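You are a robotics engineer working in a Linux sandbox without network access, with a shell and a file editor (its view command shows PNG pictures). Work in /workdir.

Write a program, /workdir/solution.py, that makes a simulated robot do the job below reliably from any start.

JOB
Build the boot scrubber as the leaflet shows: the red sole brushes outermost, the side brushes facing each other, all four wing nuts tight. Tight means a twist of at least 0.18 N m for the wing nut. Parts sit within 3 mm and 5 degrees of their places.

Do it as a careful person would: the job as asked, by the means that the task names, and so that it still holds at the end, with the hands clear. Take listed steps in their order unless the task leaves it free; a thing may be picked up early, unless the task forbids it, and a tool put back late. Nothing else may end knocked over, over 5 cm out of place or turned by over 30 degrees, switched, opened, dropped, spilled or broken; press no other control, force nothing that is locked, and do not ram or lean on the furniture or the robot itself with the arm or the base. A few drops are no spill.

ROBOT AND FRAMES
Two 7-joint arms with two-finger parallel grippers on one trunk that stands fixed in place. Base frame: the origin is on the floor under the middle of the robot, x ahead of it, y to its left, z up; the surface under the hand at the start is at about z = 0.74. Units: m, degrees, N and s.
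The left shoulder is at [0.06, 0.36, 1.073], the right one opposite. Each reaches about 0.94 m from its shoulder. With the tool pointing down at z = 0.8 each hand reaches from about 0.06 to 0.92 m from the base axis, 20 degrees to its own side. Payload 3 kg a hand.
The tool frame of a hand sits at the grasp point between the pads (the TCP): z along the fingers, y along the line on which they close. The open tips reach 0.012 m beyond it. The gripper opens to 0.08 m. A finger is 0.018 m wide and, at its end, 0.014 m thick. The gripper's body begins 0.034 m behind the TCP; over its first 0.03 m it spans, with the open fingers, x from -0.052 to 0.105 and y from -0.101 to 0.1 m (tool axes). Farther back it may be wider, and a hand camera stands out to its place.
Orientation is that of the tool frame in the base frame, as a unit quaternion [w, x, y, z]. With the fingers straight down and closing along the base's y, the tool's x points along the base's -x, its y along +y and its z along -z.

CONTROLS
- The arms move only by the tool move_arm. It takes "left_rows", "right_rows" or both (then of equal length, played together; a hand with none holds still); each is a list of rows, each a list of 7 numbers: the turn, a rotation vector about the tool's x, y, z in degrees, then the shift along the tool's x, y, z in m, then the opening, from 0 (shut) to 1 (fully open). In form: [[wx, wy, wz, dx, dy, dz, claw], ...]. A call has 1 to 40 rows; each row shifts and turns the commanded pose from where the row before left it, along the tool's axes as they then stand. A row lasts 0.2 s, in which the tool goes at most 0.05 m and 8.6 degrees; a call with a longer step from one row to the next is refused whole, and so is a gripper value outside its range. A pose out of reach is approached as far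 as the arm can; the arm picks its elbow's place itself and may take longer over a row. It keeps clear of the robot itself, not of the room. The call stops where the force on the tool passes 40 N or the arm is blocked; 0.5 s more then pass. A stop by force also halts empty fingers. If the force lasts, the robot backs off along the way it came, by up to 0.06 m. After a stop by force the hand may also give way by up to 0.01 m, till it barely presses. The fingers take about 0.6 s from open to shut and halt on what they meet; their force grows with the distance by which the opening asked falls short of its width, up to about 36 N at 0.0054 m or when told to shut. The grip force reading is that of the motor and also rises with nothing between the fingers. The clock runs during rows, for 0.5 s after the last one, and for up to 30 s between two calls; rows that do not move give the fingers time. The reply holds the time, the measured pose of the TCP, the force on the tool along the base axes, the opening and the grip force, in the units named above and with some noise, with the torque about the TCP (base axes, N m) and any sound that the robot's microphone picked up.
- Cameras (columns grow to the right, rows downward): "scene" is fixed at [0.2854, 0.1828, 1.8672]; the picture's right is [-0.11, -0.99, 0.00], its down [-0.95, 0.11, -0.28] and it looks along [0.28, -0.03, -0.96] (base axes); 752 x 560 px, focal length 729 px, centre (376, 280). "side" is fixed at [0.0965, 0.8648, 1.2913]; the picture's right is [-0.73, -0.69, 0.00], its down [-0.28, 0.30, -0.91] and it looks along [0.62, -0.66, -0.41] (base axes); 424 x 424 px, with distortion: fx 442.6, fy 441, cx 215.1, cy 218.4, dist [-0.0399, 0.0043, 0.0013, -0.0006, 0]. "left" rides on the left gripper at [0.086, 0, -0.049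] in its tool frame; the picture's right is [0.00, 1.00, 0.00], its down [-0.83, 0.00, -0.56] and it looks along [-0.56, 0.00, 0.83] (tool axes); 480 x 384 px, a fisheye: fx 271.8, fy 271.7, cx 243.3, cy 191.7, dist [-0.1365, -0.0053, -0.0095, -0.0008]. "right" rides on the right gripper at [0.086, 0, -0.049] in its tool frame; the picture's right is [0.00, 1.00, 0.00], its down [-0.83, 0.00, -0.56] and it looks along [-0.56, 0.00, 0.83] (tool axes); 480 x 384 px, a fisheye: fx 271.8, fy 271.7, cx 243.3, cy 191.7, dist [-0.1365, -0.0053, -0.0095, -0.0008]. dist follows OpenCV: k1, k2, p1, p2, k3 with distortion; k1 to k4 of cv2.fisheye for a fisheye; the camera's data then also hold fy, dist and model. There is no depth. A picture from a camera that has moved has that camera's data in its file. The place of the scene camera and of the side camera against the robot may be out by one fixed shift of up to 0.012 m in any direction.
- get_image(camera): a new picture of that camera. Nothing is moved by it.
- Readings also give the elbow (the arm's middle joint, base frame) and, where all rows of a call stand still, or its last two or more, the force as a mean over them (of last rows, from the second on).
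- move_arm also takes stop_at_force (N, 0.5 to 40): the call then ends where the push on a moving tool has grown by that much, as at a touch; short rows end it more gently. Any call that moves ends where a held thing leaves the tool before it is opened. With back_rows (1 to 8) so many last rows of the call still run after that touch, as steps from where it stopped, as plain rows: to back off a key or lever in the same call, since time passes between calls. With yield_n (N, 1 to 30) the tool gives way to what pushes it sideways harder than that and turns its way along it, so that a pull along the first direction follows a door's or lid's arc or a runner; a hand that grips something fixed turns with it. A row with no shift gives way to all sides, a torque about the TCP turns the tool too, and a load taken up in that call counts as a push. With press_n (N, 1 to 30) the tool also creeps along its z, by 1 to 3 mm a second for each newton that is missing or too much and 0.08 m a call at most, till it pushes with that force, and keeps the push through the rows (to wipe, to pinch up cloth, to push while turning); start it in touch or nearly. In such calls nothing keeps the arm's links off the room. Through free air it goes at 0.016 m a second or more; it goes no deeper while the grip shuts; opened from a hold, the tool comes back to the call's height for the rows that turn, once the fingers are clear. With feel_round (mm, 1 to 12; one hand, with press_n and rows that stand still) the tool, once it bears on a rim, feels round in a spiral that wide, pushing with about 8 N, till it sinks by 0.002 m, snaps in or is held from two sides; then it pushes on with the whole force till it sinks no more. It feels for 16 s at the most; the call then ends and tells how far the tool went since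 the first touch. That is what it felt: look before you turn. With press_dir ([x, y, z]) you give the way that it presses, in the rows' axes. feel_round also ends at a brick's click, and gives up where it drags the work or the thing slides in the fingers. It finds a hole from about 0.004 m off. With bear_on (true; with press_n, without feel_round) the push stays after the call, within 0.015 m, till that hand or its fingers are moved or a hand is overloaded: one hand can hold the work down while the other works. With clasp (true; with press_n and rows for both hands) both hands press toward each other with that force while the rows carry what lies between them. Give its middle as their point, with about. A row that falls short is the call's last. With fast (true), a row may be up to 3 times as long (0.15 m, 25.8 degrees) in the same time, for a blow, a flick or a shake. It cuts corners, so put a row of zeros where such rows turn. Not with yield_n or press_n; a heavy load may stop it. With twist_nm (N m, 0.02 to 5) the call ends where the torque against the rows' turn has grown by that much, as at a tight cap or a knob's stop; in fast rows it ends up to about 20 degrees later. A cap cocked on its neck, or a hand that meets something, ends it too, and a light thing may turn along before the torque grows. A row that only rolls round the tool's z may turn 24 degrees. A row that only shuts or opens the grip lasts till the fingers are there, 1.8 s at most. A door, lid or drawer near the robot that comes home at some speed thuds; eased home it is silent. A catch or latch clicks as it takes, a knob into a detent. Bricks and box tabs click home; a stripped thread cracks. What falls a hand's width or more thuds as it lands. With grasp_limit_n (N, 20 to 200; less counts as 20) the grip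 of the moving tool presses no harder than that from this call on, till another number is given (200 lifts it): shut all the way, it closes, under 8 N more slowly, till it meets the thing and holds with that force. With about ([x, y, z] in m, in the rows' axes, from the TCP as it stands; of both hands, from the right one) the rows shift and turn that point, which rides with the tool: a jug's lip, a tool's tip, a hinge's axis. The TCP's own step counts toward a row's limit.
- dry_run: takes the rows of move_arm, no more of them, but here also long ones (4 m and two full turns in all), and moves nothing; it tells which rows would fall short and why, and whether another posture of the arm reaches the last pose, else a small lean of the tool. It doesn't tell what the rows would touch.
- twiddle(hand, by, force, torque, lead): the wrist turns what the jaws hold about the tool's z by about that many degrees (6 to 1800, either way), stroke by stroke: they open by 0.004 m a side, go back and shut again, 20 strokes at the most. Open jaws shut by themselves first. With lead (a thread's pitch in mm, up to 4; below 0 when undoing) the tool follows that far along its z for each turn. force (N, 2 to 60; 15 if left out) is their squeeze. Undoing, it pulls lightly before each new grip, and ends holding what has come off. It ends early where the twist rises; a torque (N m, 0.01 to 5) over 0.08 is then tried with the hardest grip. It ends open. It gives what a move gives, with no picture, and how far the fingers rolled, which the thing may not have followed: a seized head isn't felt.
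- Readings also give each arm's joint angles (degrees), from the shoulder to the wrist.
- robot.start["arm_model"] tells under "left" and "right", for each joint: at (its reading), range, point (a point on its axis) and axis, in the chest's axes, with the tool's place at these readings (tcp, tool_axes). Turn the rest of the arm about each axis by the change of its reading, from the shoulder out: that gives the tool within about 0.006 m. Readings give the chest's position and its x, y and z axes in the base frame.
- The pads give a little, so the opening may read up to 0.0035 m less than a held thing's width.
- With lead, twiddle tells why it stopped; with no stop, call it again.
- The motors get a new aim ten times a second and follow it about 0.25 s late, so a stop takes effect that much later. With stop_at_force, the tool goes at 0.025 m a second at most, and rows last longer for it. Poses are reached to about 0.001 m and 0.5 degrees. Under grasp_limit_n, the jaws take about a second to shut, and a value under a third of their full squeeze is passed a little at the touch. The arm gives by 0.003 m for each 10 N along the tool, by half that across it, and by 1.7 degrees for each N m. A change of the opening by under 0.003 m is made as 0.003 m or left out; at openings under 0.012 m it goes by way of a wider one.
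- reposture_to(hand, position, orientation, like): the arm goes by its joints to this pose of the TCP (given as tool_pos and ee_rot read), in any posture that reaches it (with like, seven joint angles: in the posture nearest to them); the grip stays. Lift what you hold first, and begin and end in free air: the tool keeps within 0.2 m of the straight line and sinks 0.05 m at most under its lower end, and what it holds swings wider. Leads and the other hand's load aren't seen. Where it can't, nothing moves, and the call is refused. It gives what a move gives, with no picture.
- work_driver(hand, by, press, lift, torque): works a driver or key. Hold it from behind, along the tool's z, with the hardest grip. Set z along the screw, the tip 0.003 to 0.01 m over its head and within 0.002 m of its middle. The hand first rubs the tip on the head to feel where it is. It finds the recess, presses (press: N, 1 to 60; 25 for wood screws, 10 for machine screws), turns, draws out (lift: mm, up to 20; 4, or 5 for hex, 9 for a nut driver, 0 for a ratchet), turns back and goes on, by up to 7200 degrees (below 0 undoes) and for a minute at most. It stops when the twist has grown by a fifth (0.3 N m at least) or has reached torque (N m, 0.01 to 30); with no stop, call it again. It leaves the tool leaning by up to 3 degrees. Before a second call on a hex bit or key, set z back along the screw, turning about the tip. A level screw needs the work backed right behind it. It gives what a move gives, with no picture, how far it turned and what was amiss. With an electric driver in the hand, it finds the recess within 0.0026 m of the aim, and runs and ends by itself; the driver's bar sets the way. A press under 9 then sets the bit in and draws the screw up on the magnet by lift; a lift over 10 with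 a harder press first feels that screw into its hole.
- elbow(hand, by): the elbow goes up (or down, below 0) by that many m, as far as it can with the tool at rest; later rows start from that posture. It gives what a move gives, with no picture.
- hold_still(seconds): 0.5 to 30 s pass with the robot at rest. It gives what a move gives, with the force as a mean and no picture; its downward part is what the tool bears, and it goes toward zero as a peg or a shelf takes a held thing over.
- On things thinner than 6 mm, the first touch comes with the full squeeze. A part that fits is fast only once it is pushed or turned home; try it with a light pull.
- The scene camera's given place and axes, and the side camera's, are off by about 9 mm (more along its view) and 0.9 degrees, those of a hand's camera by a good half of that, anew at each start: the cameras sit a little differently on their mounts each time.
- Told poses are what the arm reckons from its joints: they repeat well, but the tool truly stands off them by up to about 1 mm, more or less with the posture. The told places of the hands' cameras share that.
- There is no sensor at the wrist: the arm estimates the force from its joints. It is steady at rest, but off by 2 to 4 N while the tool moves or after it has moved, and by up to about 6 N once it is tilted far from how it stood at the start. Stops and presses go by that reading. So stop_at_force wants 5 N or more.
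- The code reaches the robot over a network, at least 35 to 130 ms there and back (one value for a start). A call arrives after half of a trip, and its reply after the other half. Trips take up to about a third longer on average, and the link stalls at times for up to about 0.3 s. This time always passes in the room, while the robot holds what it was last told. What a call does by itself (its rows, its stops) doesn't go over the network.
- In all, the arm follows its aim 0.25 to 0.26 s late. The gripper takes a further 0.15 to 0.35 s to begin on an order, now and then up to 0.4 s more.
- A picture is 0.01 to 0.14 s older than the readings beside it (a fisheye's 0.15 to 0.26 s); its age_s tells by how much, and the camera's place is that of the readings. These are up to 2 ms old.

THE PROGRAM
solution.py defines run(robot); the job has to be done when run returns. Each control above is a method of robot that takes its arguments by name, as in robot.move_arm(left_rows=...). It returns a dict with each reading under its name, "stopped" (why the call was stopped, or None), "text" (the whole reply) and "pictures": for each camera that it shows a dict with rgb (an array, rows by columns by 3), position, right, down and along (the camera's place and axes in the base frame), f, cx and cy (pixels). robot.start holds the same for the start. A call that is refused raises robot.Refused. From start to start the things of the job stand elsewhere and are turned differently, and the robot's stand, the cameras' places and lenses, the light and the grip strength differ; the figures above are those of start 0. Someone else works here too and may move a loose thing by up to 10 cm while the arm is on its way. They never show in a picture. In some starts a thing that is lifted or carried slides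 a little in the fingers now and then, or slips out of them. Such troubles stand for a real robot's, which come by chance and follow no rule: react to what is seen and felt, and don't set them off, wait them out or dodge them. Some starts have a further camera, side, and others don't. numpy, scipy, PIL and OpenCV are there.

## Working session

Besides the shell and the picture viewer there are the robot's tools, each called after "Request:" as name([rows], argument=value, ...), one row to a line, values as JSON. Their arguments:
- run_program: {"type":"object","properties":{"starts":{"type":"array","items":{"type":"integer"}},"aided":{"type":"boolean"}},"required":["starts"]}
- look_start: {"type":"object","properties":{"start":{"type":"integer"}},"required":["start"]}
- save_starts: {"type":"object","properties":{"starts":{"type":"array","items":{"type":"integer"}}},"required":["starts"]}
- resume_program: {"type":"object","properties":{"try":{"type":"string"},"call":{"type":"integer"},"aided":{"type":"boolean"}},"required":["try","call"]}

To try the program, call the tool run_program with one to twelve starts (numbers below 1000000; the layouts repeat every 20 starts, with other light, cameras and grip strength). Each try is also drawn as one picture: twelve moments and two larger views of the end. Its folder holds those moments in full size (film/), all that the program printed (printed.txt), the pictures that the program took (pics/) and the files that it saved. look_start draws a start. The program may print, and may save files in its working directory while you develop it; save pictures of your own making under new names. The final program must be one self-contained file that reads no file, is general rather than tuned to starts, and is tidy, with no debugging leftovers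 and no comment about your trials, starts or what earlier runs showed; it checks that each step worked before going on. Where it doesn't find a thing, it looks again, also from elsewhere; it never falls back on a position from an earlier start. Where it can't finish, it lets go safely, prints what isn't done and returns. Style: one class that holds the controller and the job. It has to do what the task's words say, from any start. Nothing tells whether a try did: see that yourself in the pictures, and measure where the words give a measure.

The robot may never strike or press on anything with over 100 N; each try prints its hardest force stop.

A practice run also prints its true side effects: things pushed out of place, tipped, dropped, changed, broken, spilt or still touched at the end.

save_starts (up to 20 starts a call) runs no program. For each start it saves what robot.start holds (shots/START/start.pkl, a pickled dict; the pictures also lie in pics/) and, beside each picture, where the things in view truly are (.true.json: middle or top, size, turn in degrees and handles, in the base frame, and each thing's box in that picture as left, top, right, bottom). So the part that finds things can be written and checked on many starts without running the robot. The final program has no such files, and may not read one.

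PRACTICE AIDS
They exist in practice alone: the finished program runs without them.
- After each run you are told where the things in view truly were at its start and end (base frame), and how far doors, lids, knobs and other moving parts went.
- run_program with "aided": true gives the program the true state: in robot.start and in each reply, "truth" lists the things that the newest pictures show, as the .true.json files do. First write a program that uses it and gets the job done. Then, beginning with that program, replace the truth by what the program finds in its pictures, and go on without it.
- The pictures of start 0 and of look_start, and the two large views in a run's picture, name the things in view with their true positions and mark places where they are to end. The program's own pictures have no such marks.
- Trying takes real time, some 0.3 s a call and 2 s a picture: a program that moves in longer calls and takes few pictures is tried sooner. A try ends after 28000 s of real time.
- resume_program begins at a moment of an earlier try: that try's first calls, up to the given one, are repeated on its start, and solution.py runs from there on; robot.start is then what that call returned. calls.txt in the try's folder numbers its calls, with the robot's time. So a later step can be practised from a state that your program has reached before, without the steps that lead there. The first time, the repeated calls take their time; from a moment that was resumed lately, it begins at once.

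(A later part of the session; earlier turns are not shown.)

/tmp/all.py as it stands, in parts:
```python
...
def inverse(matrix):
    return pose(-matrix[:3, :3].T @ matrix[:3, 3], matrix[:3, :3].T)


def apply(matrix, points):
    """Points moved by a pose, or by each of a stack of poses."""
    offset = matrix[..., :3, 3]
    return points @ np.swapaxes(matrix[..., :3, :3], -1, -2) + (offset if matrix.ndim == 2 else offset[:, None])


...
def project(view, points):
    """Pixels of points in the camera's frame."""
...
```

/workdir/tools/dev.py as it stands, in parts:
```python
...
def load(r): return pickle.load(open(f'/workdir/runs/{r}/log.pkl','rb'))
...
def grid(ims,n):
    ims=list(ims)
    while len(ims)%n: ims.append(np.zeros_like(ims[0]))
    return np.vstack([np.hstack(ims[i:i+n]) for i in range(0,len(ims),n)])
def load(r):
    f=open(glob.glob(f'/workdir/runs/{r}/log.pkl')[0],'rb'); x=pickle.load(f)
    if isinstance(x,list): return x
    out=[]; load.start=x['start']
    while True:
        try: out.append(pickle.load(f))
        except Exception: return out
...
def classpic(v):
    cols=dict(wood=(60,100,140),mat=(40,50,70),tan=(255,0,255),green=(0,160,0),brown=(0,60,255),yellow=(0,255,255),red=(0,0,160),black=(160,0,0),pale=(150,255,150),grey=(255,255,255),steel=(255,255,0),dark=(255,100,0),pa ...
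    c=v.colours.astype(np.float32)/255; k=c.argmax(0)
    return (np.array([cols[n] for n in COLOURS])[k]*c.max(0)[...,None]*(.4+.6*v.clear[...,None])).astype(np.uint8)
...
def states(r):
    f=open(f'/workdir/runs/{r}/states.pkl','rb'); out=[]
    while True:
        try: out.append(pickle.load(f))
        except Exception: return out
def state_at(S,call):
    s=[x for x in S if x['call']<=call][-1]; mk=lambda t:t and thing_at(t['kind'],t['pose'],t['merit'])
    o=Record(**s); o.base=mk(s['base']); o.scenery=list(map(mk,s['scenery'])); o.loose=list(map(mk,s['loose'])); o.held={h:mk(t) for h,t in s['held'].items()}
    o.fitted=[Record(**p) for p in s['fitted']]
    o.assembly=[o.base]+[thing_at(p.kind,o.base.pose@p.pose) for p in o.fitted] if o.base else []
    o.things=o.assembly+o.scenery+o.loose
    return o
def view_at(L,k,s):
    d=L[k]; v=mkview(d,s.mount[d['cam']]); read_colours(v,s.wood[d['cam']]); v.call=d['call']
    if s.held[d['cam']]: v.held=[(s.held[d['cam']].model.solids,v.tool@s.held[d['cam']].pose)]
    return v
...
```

View /workdir/v/a.png

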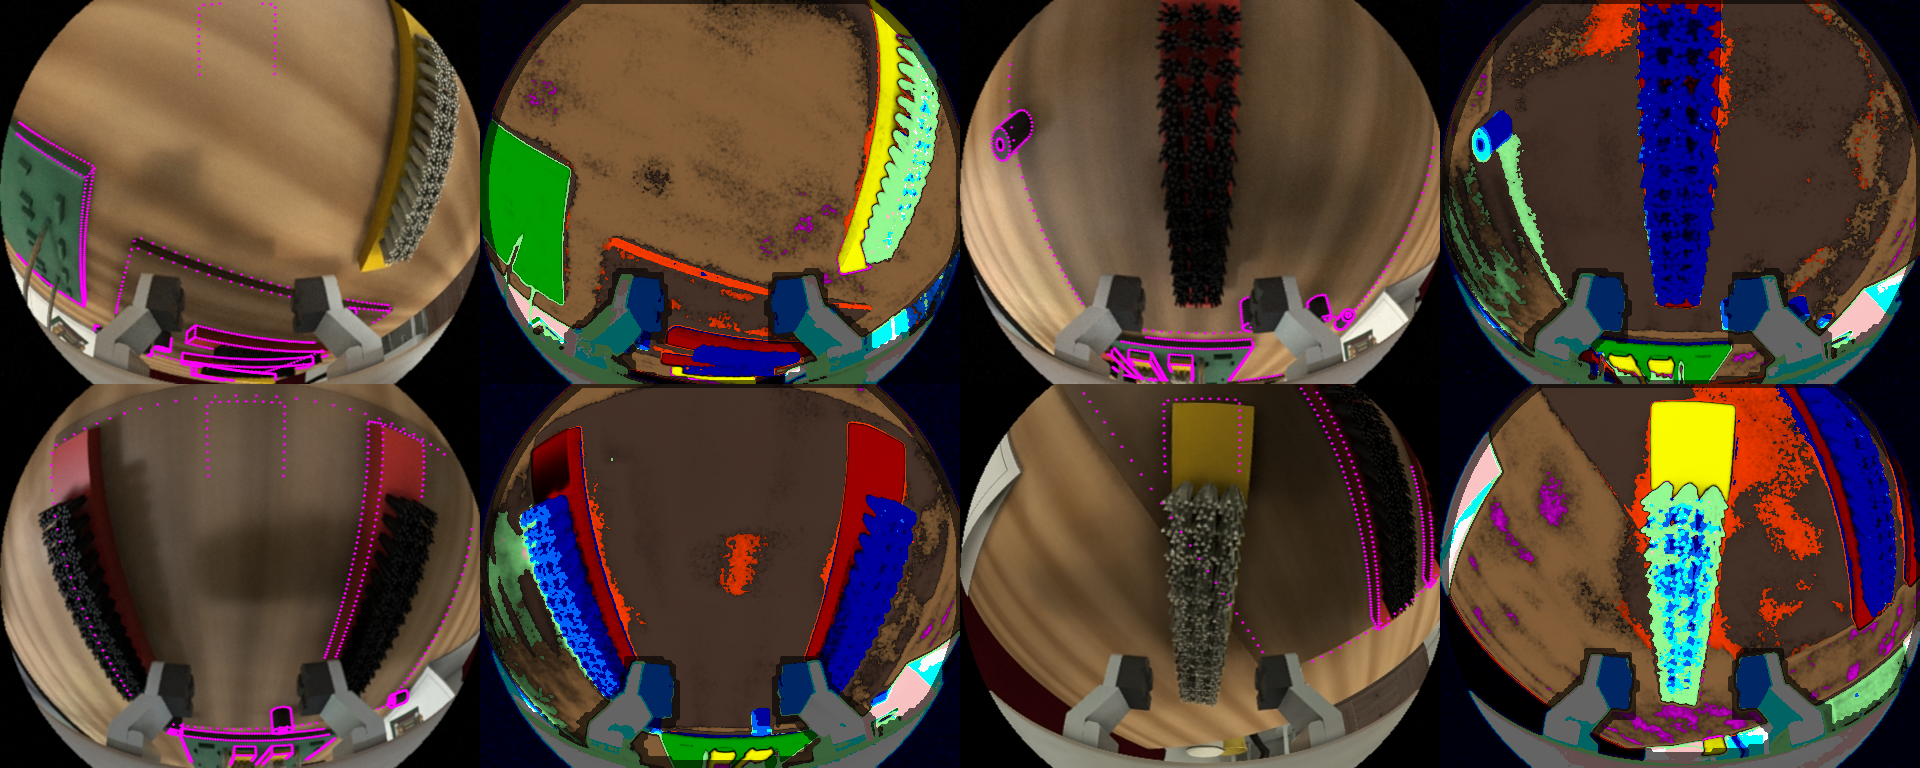

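```bash
cd /workdir; sed -n '496,531p;576,583p;610,620p' runs/012_start0/calls2.txt | cut -c1-260
```

```text
496 949.5 move_arm r 11  [0.5644, 0.1518, 0.88] w 0.0461 0.0 F [0.0, -2.5, 1.2] T [0.3, 0.13, -0.09]  
497 951.8 move_arm r 9 {'stop_at_force': 8} [0.5642, 0.1518, 0.8545] w 0.0461 0.0 F [0.1, 0.1, 2.7] T [0.1, 0.15, -0.02]  
498 953.5 move_arm r 1  [0.5641, 0.152, 0.8546] w 0.0137 36.1 F [0.0, 0.8, 2.7] T [0.07, 0.17, 0.0]  
499 955.7 move_arm r 8 {'twist_nm': 0.5} [0.5632, 0.1521, 0.8541] w 0.0137 35.7 F [-3.4, -2.7, 0.6] T [0.23, 0.04, 0.02]  
500 957.5 move_arm r 1  [0.5632, 0.1522, 0.8541] w 0.0457 0.0 F [-0.5, -1.2, 0.5] T [0.23, 0.03, 0.0]  
501 959.6 move_arm r 8  [0.5641, 0.152, 0.854] w 0.0457 0.1 F [-0.5, 0.0, -1.2] T [-0.03, 0.0, 0.01]  
502 960.6 move_arm r 2  [0.564, 0.152, 0.8541] w 0.0457 0.1 F [-0.2, 0.4, -1.1] T [-0.09, 0.06, -0.01]  
503 961.9 move_arm r 1  [0.5639, 0.1521, 0.854] w 0.0137 36.4 F [0.0, 1.0, -1.2] T [-0.09, 0.04, -0.03]  
504 964.3 move_arm r 9 {'twist_nm': 0.5} [0.5632, 0.1519, 0.8533] w 0.0137 36.4 F [-2.5, -1.8, 0.5] T [-0.09, 0.17, -0.03]  
505 965.5 move_arm r 1  [0.5643, 0.1521, 0.8544] w 0.0457 0.1 F [0.2, 0.1, 0.6] T [-0.07, 0.09, 0.02]  
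506 967.8 move_arm r 8  [0.5645, 0.1517, 0.8536] w 0.0457 0.0 F [1.2, 1.0, -1.0] T [-0.07, 0.3, -0.08]  
507 968.8 move_arm r 2  [0.5644, 0.1518, 0.854] w 0.0457 0.1 F [1.1, 0.4, -1.2] T [0.01, 0.26, -0.09]  
508 970.0 move_arm r 1  [0.5644, 0.1519, 0.854] w 0.0137 36.2 F [1.4, 1.3, -1.1] T [-0.02, 0.28, -0.06]  
509 972.3 move_arm r 9 {'twist_nm': 0.5} [0.5629, 0.1521, 0.8534] w 0.0137 36.0 F [-2.9, -2.9, -1.0] T [0.03, -0.06, -0.17]  
510 973.5 move_arm r 1  [0.564, 0.1519, 0.8534] w 0.0455 0.1 F [-0.5, -1.1, -0.6] T [0.06, -0.08, -0.18]  
511 975.7 move_arm r 8  [0.565, 0.1523, 0.8526] w 0.0455 0.0 F [1.4, 1.2, 0.8] T [-0.04, 0.09, 0.0]  
512 976.6 move_arm r 2  [0.5648, 0.1523, 0.8528] w 0.0455 0.0 F [1.0, 1.4, 0.5] T [-0.05, 0.08, 0.0]  
513 978.3 move_arm r 1  [0.5648, 0.1521, 0.8527] w 0.0137 35.8 F [1.3, 1.1, 0.5] T [-0.12, 0.11, 0.01]  
514 980.7 move_arm r 9 {'twist_nm': 0.5} [0.5626, 0.152, 0.8524] w 0.0137 36.0 F [-0.6, -4.1, 0.2] T [0.26, 0.18, -0.11]  
515 981.8 move_arm r 1  [0.5646, 0.1524, 0.8529] w 0.0457 0.1 F [2.3, -3.0, -0.2] T [0.3, 0.28, -0.1]  
516 984.0 move_arm r 8  [0.5641, 0.1522, 0.8531] w 0.0457 0.0 F [1.2, 0.3, 0.5] T [0.0, 0.29, -0.14]  
517 984.9 move_arm r 2  [0.5643, 0.1519, 0.8528] w 0.0457 0.1 F [1.3, 0.1, 0.6] T [0.09, 0.27, -0.09]  
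518 986.8 move_arm r 1  [0.5642, 0.1521, 0.8528] w 0.0137 36.0 F [1.1, 1.0, 0.5] T [0.06, 0.27, -0.08]  
519 989.2 move_arm r 9 {'twist_nm': 0.5} [0.5633, 0.152, 0.8523] w 0.0137 35.6 F [-0.3, -1.8, 0.2] T [-0.03, 0.32, -0.23]  
520 990.4 move_arm r 1  [0.5642, 0.1519, 0.8535] w 0.0457 0.1 F [1.8, -0.2, -0.8] T [-0.12, 0.23, -0.27]  
521 992.6 move_arm r 8  [0.5645, 0.1519, 0.853] w 0.0457 0.1 F [0.9, -1.0, 0.1] T [0.21, 0.07, 0.01]  
522 993.6 move_arm r 2  [0.5644, 0.1519, 0.8531] w 0.0457 0.1 F [0.8, -1.0, 0.1] T [0.17, 0.07, -0.02]  
523 995.2 move_arm r 1  [0.5644, 0.152, 0.853] w 0.0137 36.0 F [0.8, -0.5, 0.0] T [0.14, 0.05, -0.01]  
524 997.6 move_arm r 9 {'twist_nm': 0.5} [0.5628, 0.152, 0.8523] w 0.0137 35.9 F [-2.7, -2.6, -1.2] T [0.26, 0.09, -0.09]  
525 998.8 move_arm r 1  [0.5638, 0.152, 0.8523] w 0.0455 0.0 F [0.4, -1.7, -0.5] T [0.19, 0.13, -0.08]  
526 1001.0 move_arm r 8  [0.5637, 0.1523, 0.8523] w 0.0455 0.0 F [1.3, -0.5, -0.1] T [0.08, 0.21, -0.22]  
527 1001.9 move_arm r 2  [0.5641, 0.152, 0.8525] w 0.0455 0.1 F [1.1, 0.3, 0.5] T [-0.06, 0.15, -0.17]  
528 1051.1 twiddle r 0 {'hand': 'right', 'by': 720, 'lead': 1, 'torque': 0.3} [0.5638, 0.1519, 0.8505] w 0.043 0.0 F [0.1, -0.2, 1.2] T [-0.06, 0.02, -0.14]  {'fingers rolled': 720.0, 'strokes': 5}
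529 1118.8 twiddle r 0 {'hand': 'right', 'by': 720, 'lead': 1, 'torque': 0.3} [0.5636, 0.1524, 0.8488] w 0.0437 0.0 F [1.8, -0.9, 1.3] T [0.2, 0.13, -0.11]  {'fingers rolled': 620.0, 'strokes': 6}
530 1120.1 move_arm r 1  [0.5636, 0.1524, 0.8488] w 0.0468 0.1 F [1.7, -0.9, 1.2] T [0.2, 0.12, -0.11]  
531 1122.4 move_arm r 9 {'stop_at_force': 20} [0.5639, 0.1523, 0.8737] w 0.0468 0.0 F [-0.4, -1.1, -0.8] T [0.34, 0.09, 0.09]  
576 1203.8 move_arm l 19  [0.6544, 0.1534, 0.8807] w 0.0461 0.0 F [1.1, -0.2, -0.3] T [-0.04, -0.1, 0.11]  
577 1206.4 move_arm l 9 {'stop_at_force': 8} [0.6546, 0.1534, 0.8555] w 0.0461 0.1 F [0.8, 0.3, -0.3] T [0.05, 0.15, 0.05]  
578 1208.1 move_arm l 1  [0.6546, 0.1534, 0.8558] w 0.0137 35.3 F [1.2, 0.6, -1.3] T [-0.02, 0.26, -0.16]  
579 1210.3 move_arm l 8 {'twist_nm': 0.5} [0.6553, 0.1535, 0.8541] w 0.0137 36.2 F [5.6, -0.4, 1.0] T [-0.02, 0.21, -0.06]  
580 1211.8 move_arm l 1  [0.6553, 0.1534, 0.8541] w 0.0455 0.1 F [1.1, 0.0, 0.8] T [0.01, 0.23, -0.02]  
581 1214.0 move_arm l 8  [0.6545, 0.1539, 0.8544] w 0.0455 0.1 F [0.7, 0.1, 0.2] T [0.09, 0.2, -0.26]  
582 1215.0 move_arm l 2  [0.6545, 0.1536, 0.8544] w 0.0455 0.1 F [0.8, 0.4, 0.2] T [0.04, 0.22, -0.2]  
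583 1216.7 move_arm l 1  [0.6547, 0.1535, 0.8543] w 0.0137 36.4 F [0.6, 0.4, 0.4] T [0.05, 0.24, -0.2]  
610 1264.6 move_arm l 1  [0.6544, 0.1538, 0.8513] w 0.0455 0.1 F [1.4, 0.8, 1.2] T [0.03, 0.03, 0.01]  
611 1266.9 move_arm l 8  [0.654, 0.1525, 0.8517] w 0.0455 0.1 F [0.5, 0.5, -0.4] T [0.01, 0.05, -0.19]  
612 1267.9 move_arm l 2  [0.6542, 0.153, 0.8515] w 0.0455 0.1 F [0.5, 0.9, -0.5] T [-0.03, 0.01, -0.12]  
613 1269.8 move_arm l 1  [0.6541, 0.1533, 0.8516] w 0.0137 36.0 F [0.4, 1.7, -0.3] T [-0.05, 0.06, -0.14]  
614 1272.1 move_arm l 9 {'twist_nm': 0.5} [0.6554, 0.1537, 0.8514] w 0.0137 35.9 F [4.0, 3.6, 0.0] T [-0.05, 0.25, -0.18]  
615 1273.7 move_arm l 1  [0.6554, 0.1537, 0.8514] w 0.0455 0.0 F [-0.3, 1.0, 0.2] T [0.04, 0.3, -0.22]  
616 1275.9 move_arm l 8  [0.6541, 0.1537, 0.8514] w 0.0455 0.0 F [1.0, 0.4, -1.4] T [0.05, 0.03, -0.15]  
617 1276.9 move_arm l 2  [0.6544, 0.1538, 0.8519] w 0.0455 0.0 F [1.0, 0.2, -0.9] T [0.02, 0.05, -0.06]  
618 1326.8 twiddle l 0 {'hand': 'left', 'by': 720, 'lead': 1, 'torque': 0.3} [0.6552, 0.1538, 0.8499] w 0.043 0.1 F [0.5, 0.4, -0.1] T [0.03, -0.04, -0.18]  {'fingers rolled': 720.0, 'strokes': 5}
619 1366.4 twiddle l 0 {'hand': 'left', 'by': 720, 'lead': 1, 'torque': 0.3} [0.6549, 0.1537, 0.8501] w 0.0437 0.1 F [1.7, 1.1, -0.8] T [-0.19, 0.11, 0.0] the twist at the wrist rose to the torque asked for {'fingers rolled': 213.0, 'strokes': 4}
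620 1367.7 move_arm l 1  [0.6549, 0.1537, 0.8501] w 0.0466 0.1 F [1.8, 1.0, -0.8] T [-0.18, 0.12, 0.0]  
```

```bash
cd /workdir; for s in 0 2 17; do echo == $s; grep "twiddle" runs/012_start$s/calls2.txt | sed "s/{'hand.*0.3}//" | cut -c1-260; grep "twist_nm" runs/012_start$s/calls2.txt | awk '{print $1,$10,$11,$12,$13,$14,$15,$16,$17,$18,$19,$20,$21,$22,$23,$24,$25,$26,$27}' | awk 'NR%5==0'; done; cat runs/012_start0/printed.txt | head -40
```

```text
== 0
528 1051.1 twiddle r 0  [0.5638, 0.1519, 0.8505] w 0.043 0.0 F [0.1, -0.2, 1.2] T [-0.06, 0.02, -0.14]  {'fingers rolled': 720.0, 'strokes': 5}
529 1118.8 twiddle r 0  [0.5636, 0.1524, 0.8488] w 0.0437 0.0 F [1.8, -0.9, 1.3] T [0.2, 0.13, -0.11]  {'fingers rolled': 620.0, 'strokes': 6}
618 1326.8 twiddle l 0  [0.6552, 0.1538, 0.8499] w 0.043 0.1 F [0.5, 0.4, -0.1] T [0.03, -0.04, -0.18]  {'fingers rolled': 720.0, 'strokes': 5}
619 1366.4 twiddle l 0  [0.6549, 0.1537, 0.8501] w 0.0437 0.1 F [1.7, 1.1, -0.8] T [-0.19, 0.11, 0.0] the twist at the wrist rose to the torque asked for {'fingers rolled': 213.0, 'strokes': 4}
714 1606.0 twiddle r 0  [0.5612, -0.0145, 0.8495] w 0.0799 0.0 F [0.6, -0.7, -0.1] T [-0.06, 0.05, -0.06]  {'fingers rolled': 720.0, 'strokes': 5}
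715 1642.0 twiddle r 0  [0.5647, -0.0151, 0.8489] w 0.0441 0.0 F [0.3, -0.6, -1.3] T [-0.03, 0.16, -0.2] the twist at the wrist rose to the torque asked for {'fingers rolled': 228.0, 'strokes': 4}
819 1874.1 twiddle r 0  [0.6565, -0.0137, 0.8498] w 0.043 0.1 F [-0.5, -1.8, 0.0] T [0.13, 0.01, -0.04]  {'fingers rolled': 720.0, 'strokes': 5}
820 1943.2 twiddle r 0  [0.6563, -0.0138, 0.8494] w 0.0434 0.0 F [0.7, -1.5, 1.0] T [0.23, -0.06, -0.01]  {'fingers rolled': 301.0, 'strokes': 7}
519 0.8523] w 0.0137 35.6 F [-0.3, -1.8, 0.2] T [-0.03, 0.32, -0.23]      
594 0.8541] w 0.0137 36.5 F [2.0, -0.2, 3.2] T [0.13, 0.07, -0.06]      
670 0.8567] w 0.0137 36.8 F [-3.0, -3.6, 0.7] T [0.12, 0.05, -0.18]      
695 0.8537] w 0.0137 35.9 F [1.5, -1.9, 0.5] T [0.21, -0.13, -0.08]      
780 0.8548] w 0.0137 35.7 F [-1.5, -4.6, 2.2] T [0.44, -0.01, -0.11]      
805 0.8528] w 0.0137 36.7 F [-0.4, -4.6, 1.0] T [0.36, 0.49, -0.28]      
== 2
421 833.9 twiddle r 0  [0.5885, 0.0996, 0.8506] w 0.023 0.0 F [1.0, 0.3, -0.3] T [-0.03, 0.05, -0.13]  {'fingers rolled': 720.0, 'strokes': 5}
422 893.9 twiddle r 0  [0.5887, 0.0995, 0.8484] w 0.0429 0.1 F [-1.1, -1.1, 1.0] T [0.05, -0.11, 0.06]  {'fingers rolled': 720.0, 'strokes': 5}
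423 970.3 twiddle r 0  [0.5884, 0.0997, 0.8482] w 0.0432 0.0 F [0.5, -0.6, 1.6] T [0.01, -0.09, -0.06] the twist at the wrist rose to the torque asked for {'fingers rolled': 309.0, 'strokes': 8}
488 1130.6 twiddle r 0  [0.6785, 0.0904, 0.8507] w 0.0231 0.0 F [-1.3, -2.5, 2.4] T [0.22, -0.18, -0.12]  {'fingers rolled': 720.0, 'strokes': 5}
489 1147.2 twiddle r 0  [0.6795, 0.0902, 0.8515] w 0.0147 11.1 F [-11.8, -4.7, 9.1] T [-0.03, 0.28, -0.17] the grip shut on nothing {'fingers rolled': 60.0, 'strokes': 1}
573 1343.9 twiddle r 0  [0.57, -0.0695, 0.8501] w 0.0231 0.1 F [-2.2, -0.5, 0.5] T [0.02, -0.37, -0.03]  {'fingers rolled': 720.0, 'strokes': 5}
574 1412.5 twiddle r 0  [0.5699, -0.07, 0.8483] w 0.0431 0.1 F [-0.6, -2.5, 1.2] T [0.1, -0.12, 0.01] the twist at the wrist rose to the torque asked for {'fingers rolled': 634.0, 'strokes': 7}
407 0.8525] w 0.0136 37.7 F [-0.3, -0.2, 1.3] T [-0.01, -0.14, -0.1]      
464 0.8538] w 0.0136 37.4 F [0.0, -1.3, 1.2] T [-0.01, -0.09, 0.0]      
534 0.8553] w 0.0136 38.0 F [-1.2, -1.0, 5.4] T [0.21, -0.04, 0.03]      
559 0.8523] w 0.0136 38.0 F [-1.7, 1.1, 2.3] T [-0.05, -0.17, -0.02]      
== 17
390 763.4 twiddle r 0  [0.6702, -0.1195, 0.8515] w 0.0428 0.1 F [-0.3, 0.7, 1.5] T [-0.12, -0.04, -0.03]  {'fingers rolled': 720.0, 'strokes': 5}
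391 815.5 twiddle r 0  [0.6712, -0.1199, 0.8497] w 0.043 0.0 F [0.3, 1.1, 1.3] T [-0.16, 0.07, -0.03] it turns too hard, or the strokes slip, at about 0.16 N m {'fingers rolled': 454.0, 'strokes': 5}
465 985.3 twiddle r 0  [0.579, -0.1204, 0.8501] w 0.043 0.0 F [0.2, 1.5, -0.2] T [-0.15, 0.03, -0.07]  {'fingers rolled': 720.0, 'strokes': 5}
466 1041.1 twiddle r 0  [0.5792, -0.1209, 0.8487] w 0.043 0.1 F [1.2, 1.2, 1.1] T [-0.12, 0.24, 0.01]  {'fingers rolled': 720.0, 'strokes': 5}
467 1110.1 twiddle r 0  [0.5786, -0.1216, 0.8489] w 0.043 0.0 F [0.2, 1.0, 0.3] T [-0.09, 0.21, 0.05] the twist at the wrist rose to the torque asked for {'fingers rolled': 364.0, 'strokes': 8}
381 0.8534] w 0.0138 22.4 F [-0.4, 0.4, 1.9] T [-0.22, 0.16, -0.13]      
451 0.8537] w 0.0138 22.0 F [0.2, 1.3, 4.2] T [-0.3, 0.12, -0.02]      
```

```bash
cd /workdir; grep -l twiddle runs/*/calls*.txt; for d in runs/009* runs/010* runs/011*; do if grep -q twiddle $d/calls.txt; then echo == $d; grep -h -i "twiddle\|rolled" $d/calls2.txt $d/out.txt $d/printed.txt 2>/dev/null | cut -c1-330 | head -12; fi; done
```

```text
runs/009_start11/calls.txt
runs/009_start11/calls2.txt
runs/012_start0/calls.txt
runs/012_start0/calls2.txt
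runs/012_start17/calls.txt
runs/012_start17/calls2.txt
runs/012_start2/calls.txt
runs/012_start2/calls2.txt
== runs/009_start11
41 118.8 twiddle r 0 {'hand': 'right', 'by': 720, 'lead': 1, 'torque': 0.3} [0.5884, -0.0353, 0.8537] w 0.0433 0.0 F [1.3, 2.7, 1.9] T [-0.36, 0.24, -0.11]  {'fingers rolled': 720.0, 'strokes': 6}
43 176.1 twiddle r 0 {'hand': 'right', 'by': 720, 'lead': 1, 'torque': 0.3} [0.5888, -0.0357, 0.851] w 0.0433 0.1 F [-0.6, 2.9, 3.2] T [-0.27, -0.03, -0.33]  {'fingers rolled': 720.0, 'strokes': 4}
45 237.1 twiddle r 0 {'hand': 'right', 'by': 720, 'lead': 1, 'torque': 0.3} [0.5888, -0.0354, 0.8491] w 0.0441 0.1 F [-1.1, 0.6, 2.6] T [0.13, 0.06, -0.21]  {'fingers rolled': 720.0, 'strokes': 5}
twiddle mount [ 1.42  1.56 -0.81] rv [0.54 0.2  0.09] base [664.04  25.37 739.97] rv [  -0.01   -0.   -168.99]
fingers rolled: 720.0
fingers rolled: 720.0
fingers rolled: 720.0
```

```bash
cd /workdir; sed -n 60,123p tools/exp10.py; sed -n '484,493p' runs/012_start2/calls2.txt | cut -c1-250; grep -A12 "twiddle" runs/012_start2/out.txt | grep "sight\|base\|twiddle" | cut -c1-200
```

```text
            for i in range(3): s.aim[h]=s.tool(h); s.move(h,T,rest=1); P('    corr',show(inverse(T)@s.tool(h)))
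            for i in range(3): T=shift(z=-.003)@T; s.aim[h]=s.tool(h); s.move(h,T,rest=1); P('    down',show(inverse(T)@s.tool(h)))
        return
    def thread(kind,held,place,height,depth,name):
        goal=B@place; tool=min([goal@turn(Z,a)@inverse(held) for a in ((0,180) if 'bar' in kind else (0,) if 'brush' in kind else range(0,360,10))],key=lambda x:abs(s.yaw_and_lean(h,x)[0]-s.azimuth(h,x[:3,3])-(135 if 'nut' in kind else 0)))
        T=shift(z=height+.005)@tool; goto(shift(z=.015)@T); s.move(h,T,step=.008,rest=1); P('above',show(inverse(T)@s.tool(h))); r.tag='above'; s.look(h)
        touch(T,.005+depth); P(name,'part at',rel(s.tool(h)@held),s.reading['stopped'],s.reading[h+'_contact_force']); r.tag='touch'; s.look(h)
        if s.reading['stopped'] and rel(s.tool(h)@held)[2]>place[2,3]*1000+height*1000-5 and 'nut' not in kind:
            s.play(h,s.rest(h,3),press_n=10,feel_round=3); P('feel',rel(s.tool(h)@held),s.reading['text'][:600]); s.look(h)
            touch(s.tool(h),depth-.003,10); P(name,'part at',rel(s.tool(h)@held),s.reading['stopped'],s.reading[h+'_contact_force'])
    def drop(w):
        s.set_claw(h,w); P('let go',s.reading['text'][-300:]); s.move(h,high(s.aim[h]),rest=2); r.tag='after'; s.look(h); P([t for t in r.truth if abs(t['centre'][0]-b[0])<.12 and abs(t['centre'][1]-b[1])<.12]); s.claw[h]=1
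    def nuttruth(): r.tag='open'; s.look(h); P([(t['centre'],t['yaw'],t['foot_top_z']) for t in r.truth if t['name']=='wing nut' and t['centre'][2]>.78])
    if mode.startswith('strokes'):
        held=pick('wing nut',near('wing nut',[.6,-.37]),shift(z=.015)@DOWN,.03)
        thread('wing nut',held,shift(*np.array([*studs[0],94])*MM),.016,.012,'nut')
        z=lambda:rel(s.tool(h)@held)
        for k in range(28):
            opt=dict(strokes={},strokes2=dict(twist_nm=.5),strokes3=dict(twist_nm=.35))[mode]
            rows=[[0,0,22.5,0,0,0,0]]*8
            if mode=='strokes3': s.play(h,[[0,0,5,0,0,0,0]]); rows[0]=[0,0,17.5,0,0,0,0]
            a0=s.aim[h]; s.play(h,rows,**opt)
            P(k,z(),s.width(h),s.reading[h+'_contact_force'],s.reading[h+'_ft_torque'],(s.reading['stopped'] or '')[:60],{a:b for a,b in s.reading.items() if a not in r.start and a!='truth' and 'allow' not in a and 'stopped' not in a})
            if s.reading['stopped']:
                done=rotation_vector(a0,s.aim[h])[2]%360; n=int((180-done)/22.5)+1; s.play(h,[[0,0,(180-done)/n,0,0,0,0]]*n); P('  rest',s.width(h),s.reading[h+'_ft_torque'],s.reading['stopped'])
            wide=s.width(h)>.016
            s.set_claw(h,.046)
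            if k%4==0 or wide: nuttruth()
            if wide: break
            s.play(h,[[0,0,-22.5,0,0,0,s.claw[h]]]*8+[[0,0,0,0,0,.0005,s.claw[h]]]); s.set_claw(h,0)
        drop(.05)
    if mode=='side':
        for xs,gz in ((85,.026),(-85,.02)):
            T=near('side brush',[.5,-.3]); seen[:]=[t for t in seen if t['name']!='side brush' or distance(truth_pose(t),T)>.01]
            held=pick('side brush',T,shift(y=.014,z=gz)@DOWN,.064,.2)
            v=s.look(h); v.camera=s.mount[h]; v.tool=np.eye(4); held=refine([v],SHAPES['side brush'],pose([0,.014*np.sign(-held[1,1]),0])@held,springs((2,3,2),(3,3,3)),(6,4,3,2,1,1)); P('held',show(held))
            thread('side brush',held,shift(xs*MM,0,58*MM)@turn(Z,90*np.sign(xs)),52*MM,.035,'side'); drop(.066)
    if mode in('lynut','left'):
      for k in range(2):
        name='wing nut' if mode=='lynut' else 'spacer'
        T=near(name,[.5,g*.37],90); seen[:]=[t for t in seen if t['name']!=name or distance(truth_pose(t),T)>.001]
        c=apply(T,np.array([0,0,.0135 if mode=='lynut' else .011])); up=T[:3,2]
        best=[]
        for sgn in ((1,) if mode=='lynut' else (1,-1)):
          for pitch,later in ((-25,48),(42,-28)):
            # tool x at pitch 0 points along -heading; turn(Y,+) lifts the camera
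            yaw=heading(up*sgn)+(0 if pitch<0 else 180)
            for yaw in (yaw,yaw+180):
                tool=pose(c)@turn(Z,yaw)@turn(Y,pitch)@DOWN
                low=min(apply(tool,np.array([[.009,0,.012],[-.009,0,.012]]))[:,2]); floor=c[2]-(.007 if mode=='lynut' else .0088)
                corner=apply(tool,np.array([.009*np.sign(-pitch)*np.sign(1),0,.012])); corner=min(apply(tool,np.array([[.009,0,.012],[-.009,0,.012]])),key=lambda p:p[2])
                # the pad's low corner stands 2 mm over the floor, with the contact on its diagonal
                diag=unit(tool[:3,3]-corner); t=(c[2]-floor-.002)/diag[2]; tool=pose(c-t*diag-corner)@tool
                G=inverse(T)@tool; after=turn(Y,later)@DOWN@inverse(G)
                if after[2,2]*sgn>.8: best.append((s.spare_reach(h,tool),pitch,later,G,sgn))
        P([(b[0],b[1]) for b in best]); _,pitch,later,G,sgn=max(best,key=lambda b:min(b[0][0]*1000,b[0][1]))
        held=pick(name,T,G,.05 if mode=='lynut' else .03,flip=False); held=inverse(G)
        spot=np.array([.45+.06*k,g*.12,TABLE]); tool=turn(Z,0)@turn(Y,later)@DOWN; P('tilt',np.degrees(np.arccos((tool@held)[2,2])))
        pts=apply(tool@held,SHAPES[name].corners); low=pts[:,2].min(); tip=min(apply(tool,np.array([[.009,0,.012],[-.009,0,.012]]))[:,2]); P('part low',low,'tip low',tip)
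        tool=pose(spot-[*pts.mean(0)[:2],min(low,tip)-.001])@tool
        goto(shift(z=.01)@tool,.86); touch(shift(z=.01)@tool,.01,6); P(s.reading['stopped'],s.width(h)); r.tag='down'; s.look(h)
        s.set_claw(h,.055); s.move(h,shift(z=.03)@s.aim[h]); goto(s.viewpoint(h,spot,.16,0,0,-10),.86,rest=2); r.tag='stood'; s.look(h); P(spot,[(t['centre'],t['yaw'],t['tilt']) for t in r.truth if t['name']==name and t['centre'][0]<.56 and abs(t['centre'][1])<.2])
        s.claw[h]=1
def run(robot): rec.main(job,robot)
484 1083.8 move_arm r 9 {'twist_nm': 0.5} [0.6794, 0.0904, 0.8514] w 0.0136 38.3 F [0.5, -2.6, 1.0] T [0.14, -0.07, -0.06]  
485 1085.0 move_arm r 1  [0.6794, 0.0904, 0.8514] w 0.0456 0.0 F [0.8, -1.8, 1.0] T [0.08, -0.07, -0.03]  
486 1087.3 move_arm r 8  [0.6787, 0.0908, 0.8513] w 0.0456 0.1 F [-1.5, 0.6, 1.8] T [-0.06, -0.16, -0.03]  
487 1088.3 move_arm r 2  [0.6795, 0.0906, 0.8515] w 0.0456 0.1 F [-1.3, 0.7, 1.7] T [-0.06, -0.17, -0.04]  
488 1130.6 twiddle r 0 {'hand': 'right', 'by': 720, 'lead': 1, 'torque': 0.3} [0.6785, 0.0904, 0.8507] w 0.0231 0.0 F [-1.3, -2.5, 2.4] T [0.22, -0.18, -0.12]  {'fingers rolled': 720.0, 'strokes': 5}
489 1147.2 twiddle r 0 {'hand': 'right', 'by': 720, 'lead': 1, 'torque': 0.3} [0.6795, 0.0902, 0.8515] w 0.0147 11.1 F [-11.8, -4.7, 9.1] T [-0.03, 0.28, -0.17] the grip shut on nothing {'fingers rolled': 60.0, 'strokes': 1}
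490 1148.4 move_arm r 1  [0.6803, 0.0896, 0.8515] w 0.0463 0.1 F [-1.1, -0.9, 1.6] T [-0.03, -0.25, -0.03]  
491 1150.8 move_arm r 9 {'stop_at_force': 20} [0.6802, 0.0896, 0.877] w 0.0463 0.0 F [-0.9, -0.3, 0.4] T [0.01, -0.18, -0.19]  
492 1153.9 move_arm r 12  [0.6013, -0.005, 0.968] w 0.08 0.0 F [0.0, 0.6, 1.3] T [-0.16, -0.03, -0.01]  
493 pic right #136 measure_base
834 c421 p128 twiddle None -0.001]
894 c422 p128 twiddle None 001]
970 c423 p128 twiddle the twist at the wrist rose to the torque asked for 0.46, -0.51, 1.7]
983 c429 p130 base right [-0.   0.6 -0. ][-0.  -0.   0.1] 0.621
983 c429 p130 sight wing nut (0.29, '[-1.3  0.  -1.2][ 0.  -0.1  5.1]') (0.25, '[-1.1 -0.  -1.7][-0.  -0.   2.9]')
1131 c488 p136 twiddle None 01]
1147 c489 p136 twiddle the grip shut on nothing ight_contact_force: [-11.8, -4.7, 9.1]
1157 c495 p138 base right [ 0.2 -0.2 -0. ][-0.  0. -0.] 0.58
1157 c495 p138 sight wing nut (0.31, '[-0.1  0.1  0.6][-0.1 -0.   5.5]') (0.28, '[-0.1  0.2  0.5][-0.1 -0.   5.5]')
1344 c573 p147 twiddle None ]
1412 c574 p147 twiddle the twist at the wrist rose to the torque asked for [-0.62, -2.43, 1.31]
1421 c580 p149 base right [-0.6  0.5 -0. ][-0. -0. -0.] 0.606
1421 c580 p149 sight wing nut (0.33, '[ 0.3 -0.7  1.5][-0.   0.  -0.3]') (0.31, '[ 0.1  0.5 -6.1][-0.  -0.1  2.2]')
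```

```bash
cd /workdir; sed -n '478,490p' runs/012_start17/calls2.txt | cut -c1-250; echo; sed -n '130,138p' runs/012_start0/calls2.txt | cut -c1-250; cat > /tmp/a.py <<'E'
exec(open('/workdir/tools/dev.py').read())
L=load('012_start2'); S=states('012_start2'); ims=[]
for k in (152,153,186,187):
    s=state_at(S,L[k]['call']); v=view_at(L,k,s)
    T=[t for t in L[k]['truth'] if t['name']=='wing nut' and t['centre'][2]<.8]; print(T)
    p=project(v,apply(inverse(v.camera),np.array([[.4336,-.2338,.75] if k<160 else [.5634,.0961,.75]])))[0]
    for im in (v.rgb[:,:,::-1].copy(),classpic(v)):
        ims.append(cv2.resize(cv2.getRectSubPix(im,(120,100),tuple(map(float,p.round()))),None,fx=3,fy=3,interpolation=cv2.INTER_CUBIC))
cv2.imwrite('/workdir/v/a.png',grid(ims,4))
E
python /tmp/a.py
```

```text
478 dry_run every row is in reach
479 1131.7 move_arm r 13  [0.6938, -0.4028, 0.7891] w 0.0499 0.0 F [0.4, -1.0, 2.4] T [0.18, -0.12, 0.02]  
480 pic right #124 pick
481 1134.0 move_arm r 8 {'stop_at_force': 8} [0.6939, -0.404, 0.7669] w 0.0499 0.0 F [0.4, -1.7, 2.0] T [0.12, -0.17, 0.07]  
482 1135.3 move_arm r 1  [0.6939, -0.4039, 0.7669] w 0.0327 21.6 F [0.5, -1.7, 1.9] T [0.12, -0.16, 0.07]  
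483 1137.3 move_arm r 7 {'stop_at_force': 20} [0.6941, -0.4037, 0.787] w 0.0327 22.0 F [1.3, -0.8, -0.9] T [-0.01, 0.21, 0.09]  
484 dry_run every row is in reach
485 1138.9 move_arm r 19  [0.6738, -0.3912, 0.9119] w 0.0 16.1 F [-0.5, -1.2, 1.1] T [0.0, -0.09, 0.06] stopped in row 4 (right hand): the held thing left the tool; the commanded pose is now the {'heard': 'thud', 'stopped in row 4 (right hand)': 'the
486 1139.9 move_arm r 1  [0.674, -0.3909, 0.9116] w 0.0099 0.1 F [-0.5, -1.4, 0.7] T [0.08, -0.09, 0.09]  
487 1142.6 move_arm r 11  [0.3309, -0.4992, 1.0498] w 0.0798 0.0 F [1.2, 1.6, 1.2] T [-0.18, 0.2, 0.03]  
488 1144.6 move_arm l 7  [0.4598, 0.381, 0.9697] w 0.0796 0.0 F [1.8, -0.1, 0.2] T [0.05, 0.25, -0.02]  
489 pic left #125 survey
490 1147.1 move_arm l 9  [0.7393, 0.3805, 0.9697] w 0.0796 0.0 F [1.3, -0.7, -1.3] T [-0.2, -0.06, 0.21]  

130 270.6 move_arm r 11  [0.4651, -0.4201, 0.7964] w 0.0418 0.1 F [-1.6, -1.0, 1.4] T [-0.06, -0.22, 0.01]  
131 pic right #47 pick
132 273.9 move_arm r 13 {'stop_at_force': 8} [0.4647, -0.4202, 0.759] w 0.0418 0.1 F [-1.1, 1.0, 0.4] T [-0.25, 0.07, 0.06]  
133 275.1 move_arm r 1  [0.4647, -0.4201, 0.7589] w 0.0254 36.0 F [-1.3, 1.0, 0.3] T [-0.24, 0.08, 0.07]  
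134 277.0 move_arm r 7 {'stop_at_force': 20} [0.465, -0.4199, 0.779] w 0.0254 36.0 F [-0.4, -0.3, -0.7] T [-0.08, 0.17, 0.07]  
135 278.5 move_arm r 20  [0.467, -0.4147, 0.9091] w 0.0 26.3 F [0.9, -1.9, 1.6] T [0.22, 0.17, -0.06] stopped in row 4 (right hand): the held thing left the tool; the commanded pose is now the {'stopped in row 4 (right hand)': 'the held thing left th
136 279.6 move_arm r 1  [0.4669, -0.4149, 0.909] w 0.0101 0.0 F [0.7, -2.0, 1.4] T [0.19, 0.18, -0.07]  
137 281.7 move_arm r 7  [0.3305, -0.4996, 1.0497] w 0.0799 0.1 F [2.4, -0.3, 0.5] T [-0.13, 0.43, 0.02]  
138 283.5 move_arm l 6  [0.3699, 0.4905, 1.0504] w 0.0796 0.0 F [1.1, 0.5, -0.5] T [-0.12, 0.28, -0.21]  
[{'name': 'wing nut', 'centre': [0.434, -0.238, 0.749], 'size': [0.034, 0.014, 0.019], 'yaw': -61.0, 'tilt': 0, 'foot_top_z': [0.74, 0.759]}]
[{'name': 'wing nut', 'centre': [0.434, -0.238, 0.749], 'size': [0.034, 0.014, 0.019], 'yaw': -61.0, 'tilt': 0, 'foot_top_z': [0.74, 0.759]}]
[{'name': 'wing nut', 'centre': [0.434, -0.238, 0.749], 'size': [0.034, 0.014, 0.019], 'yaw': -61.0, 'tilt': 0, 'foot_top_z': [0.74, 0.759]}]
[{'name': 'wing nut', 'centre': [0.434, -0.238, 0.749], 'size': [0.034, 0.014, 0.019], 'yaw': -61.0, 'tilt': 0, 'foot_top_z': [0.74, 0.759]}]
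```

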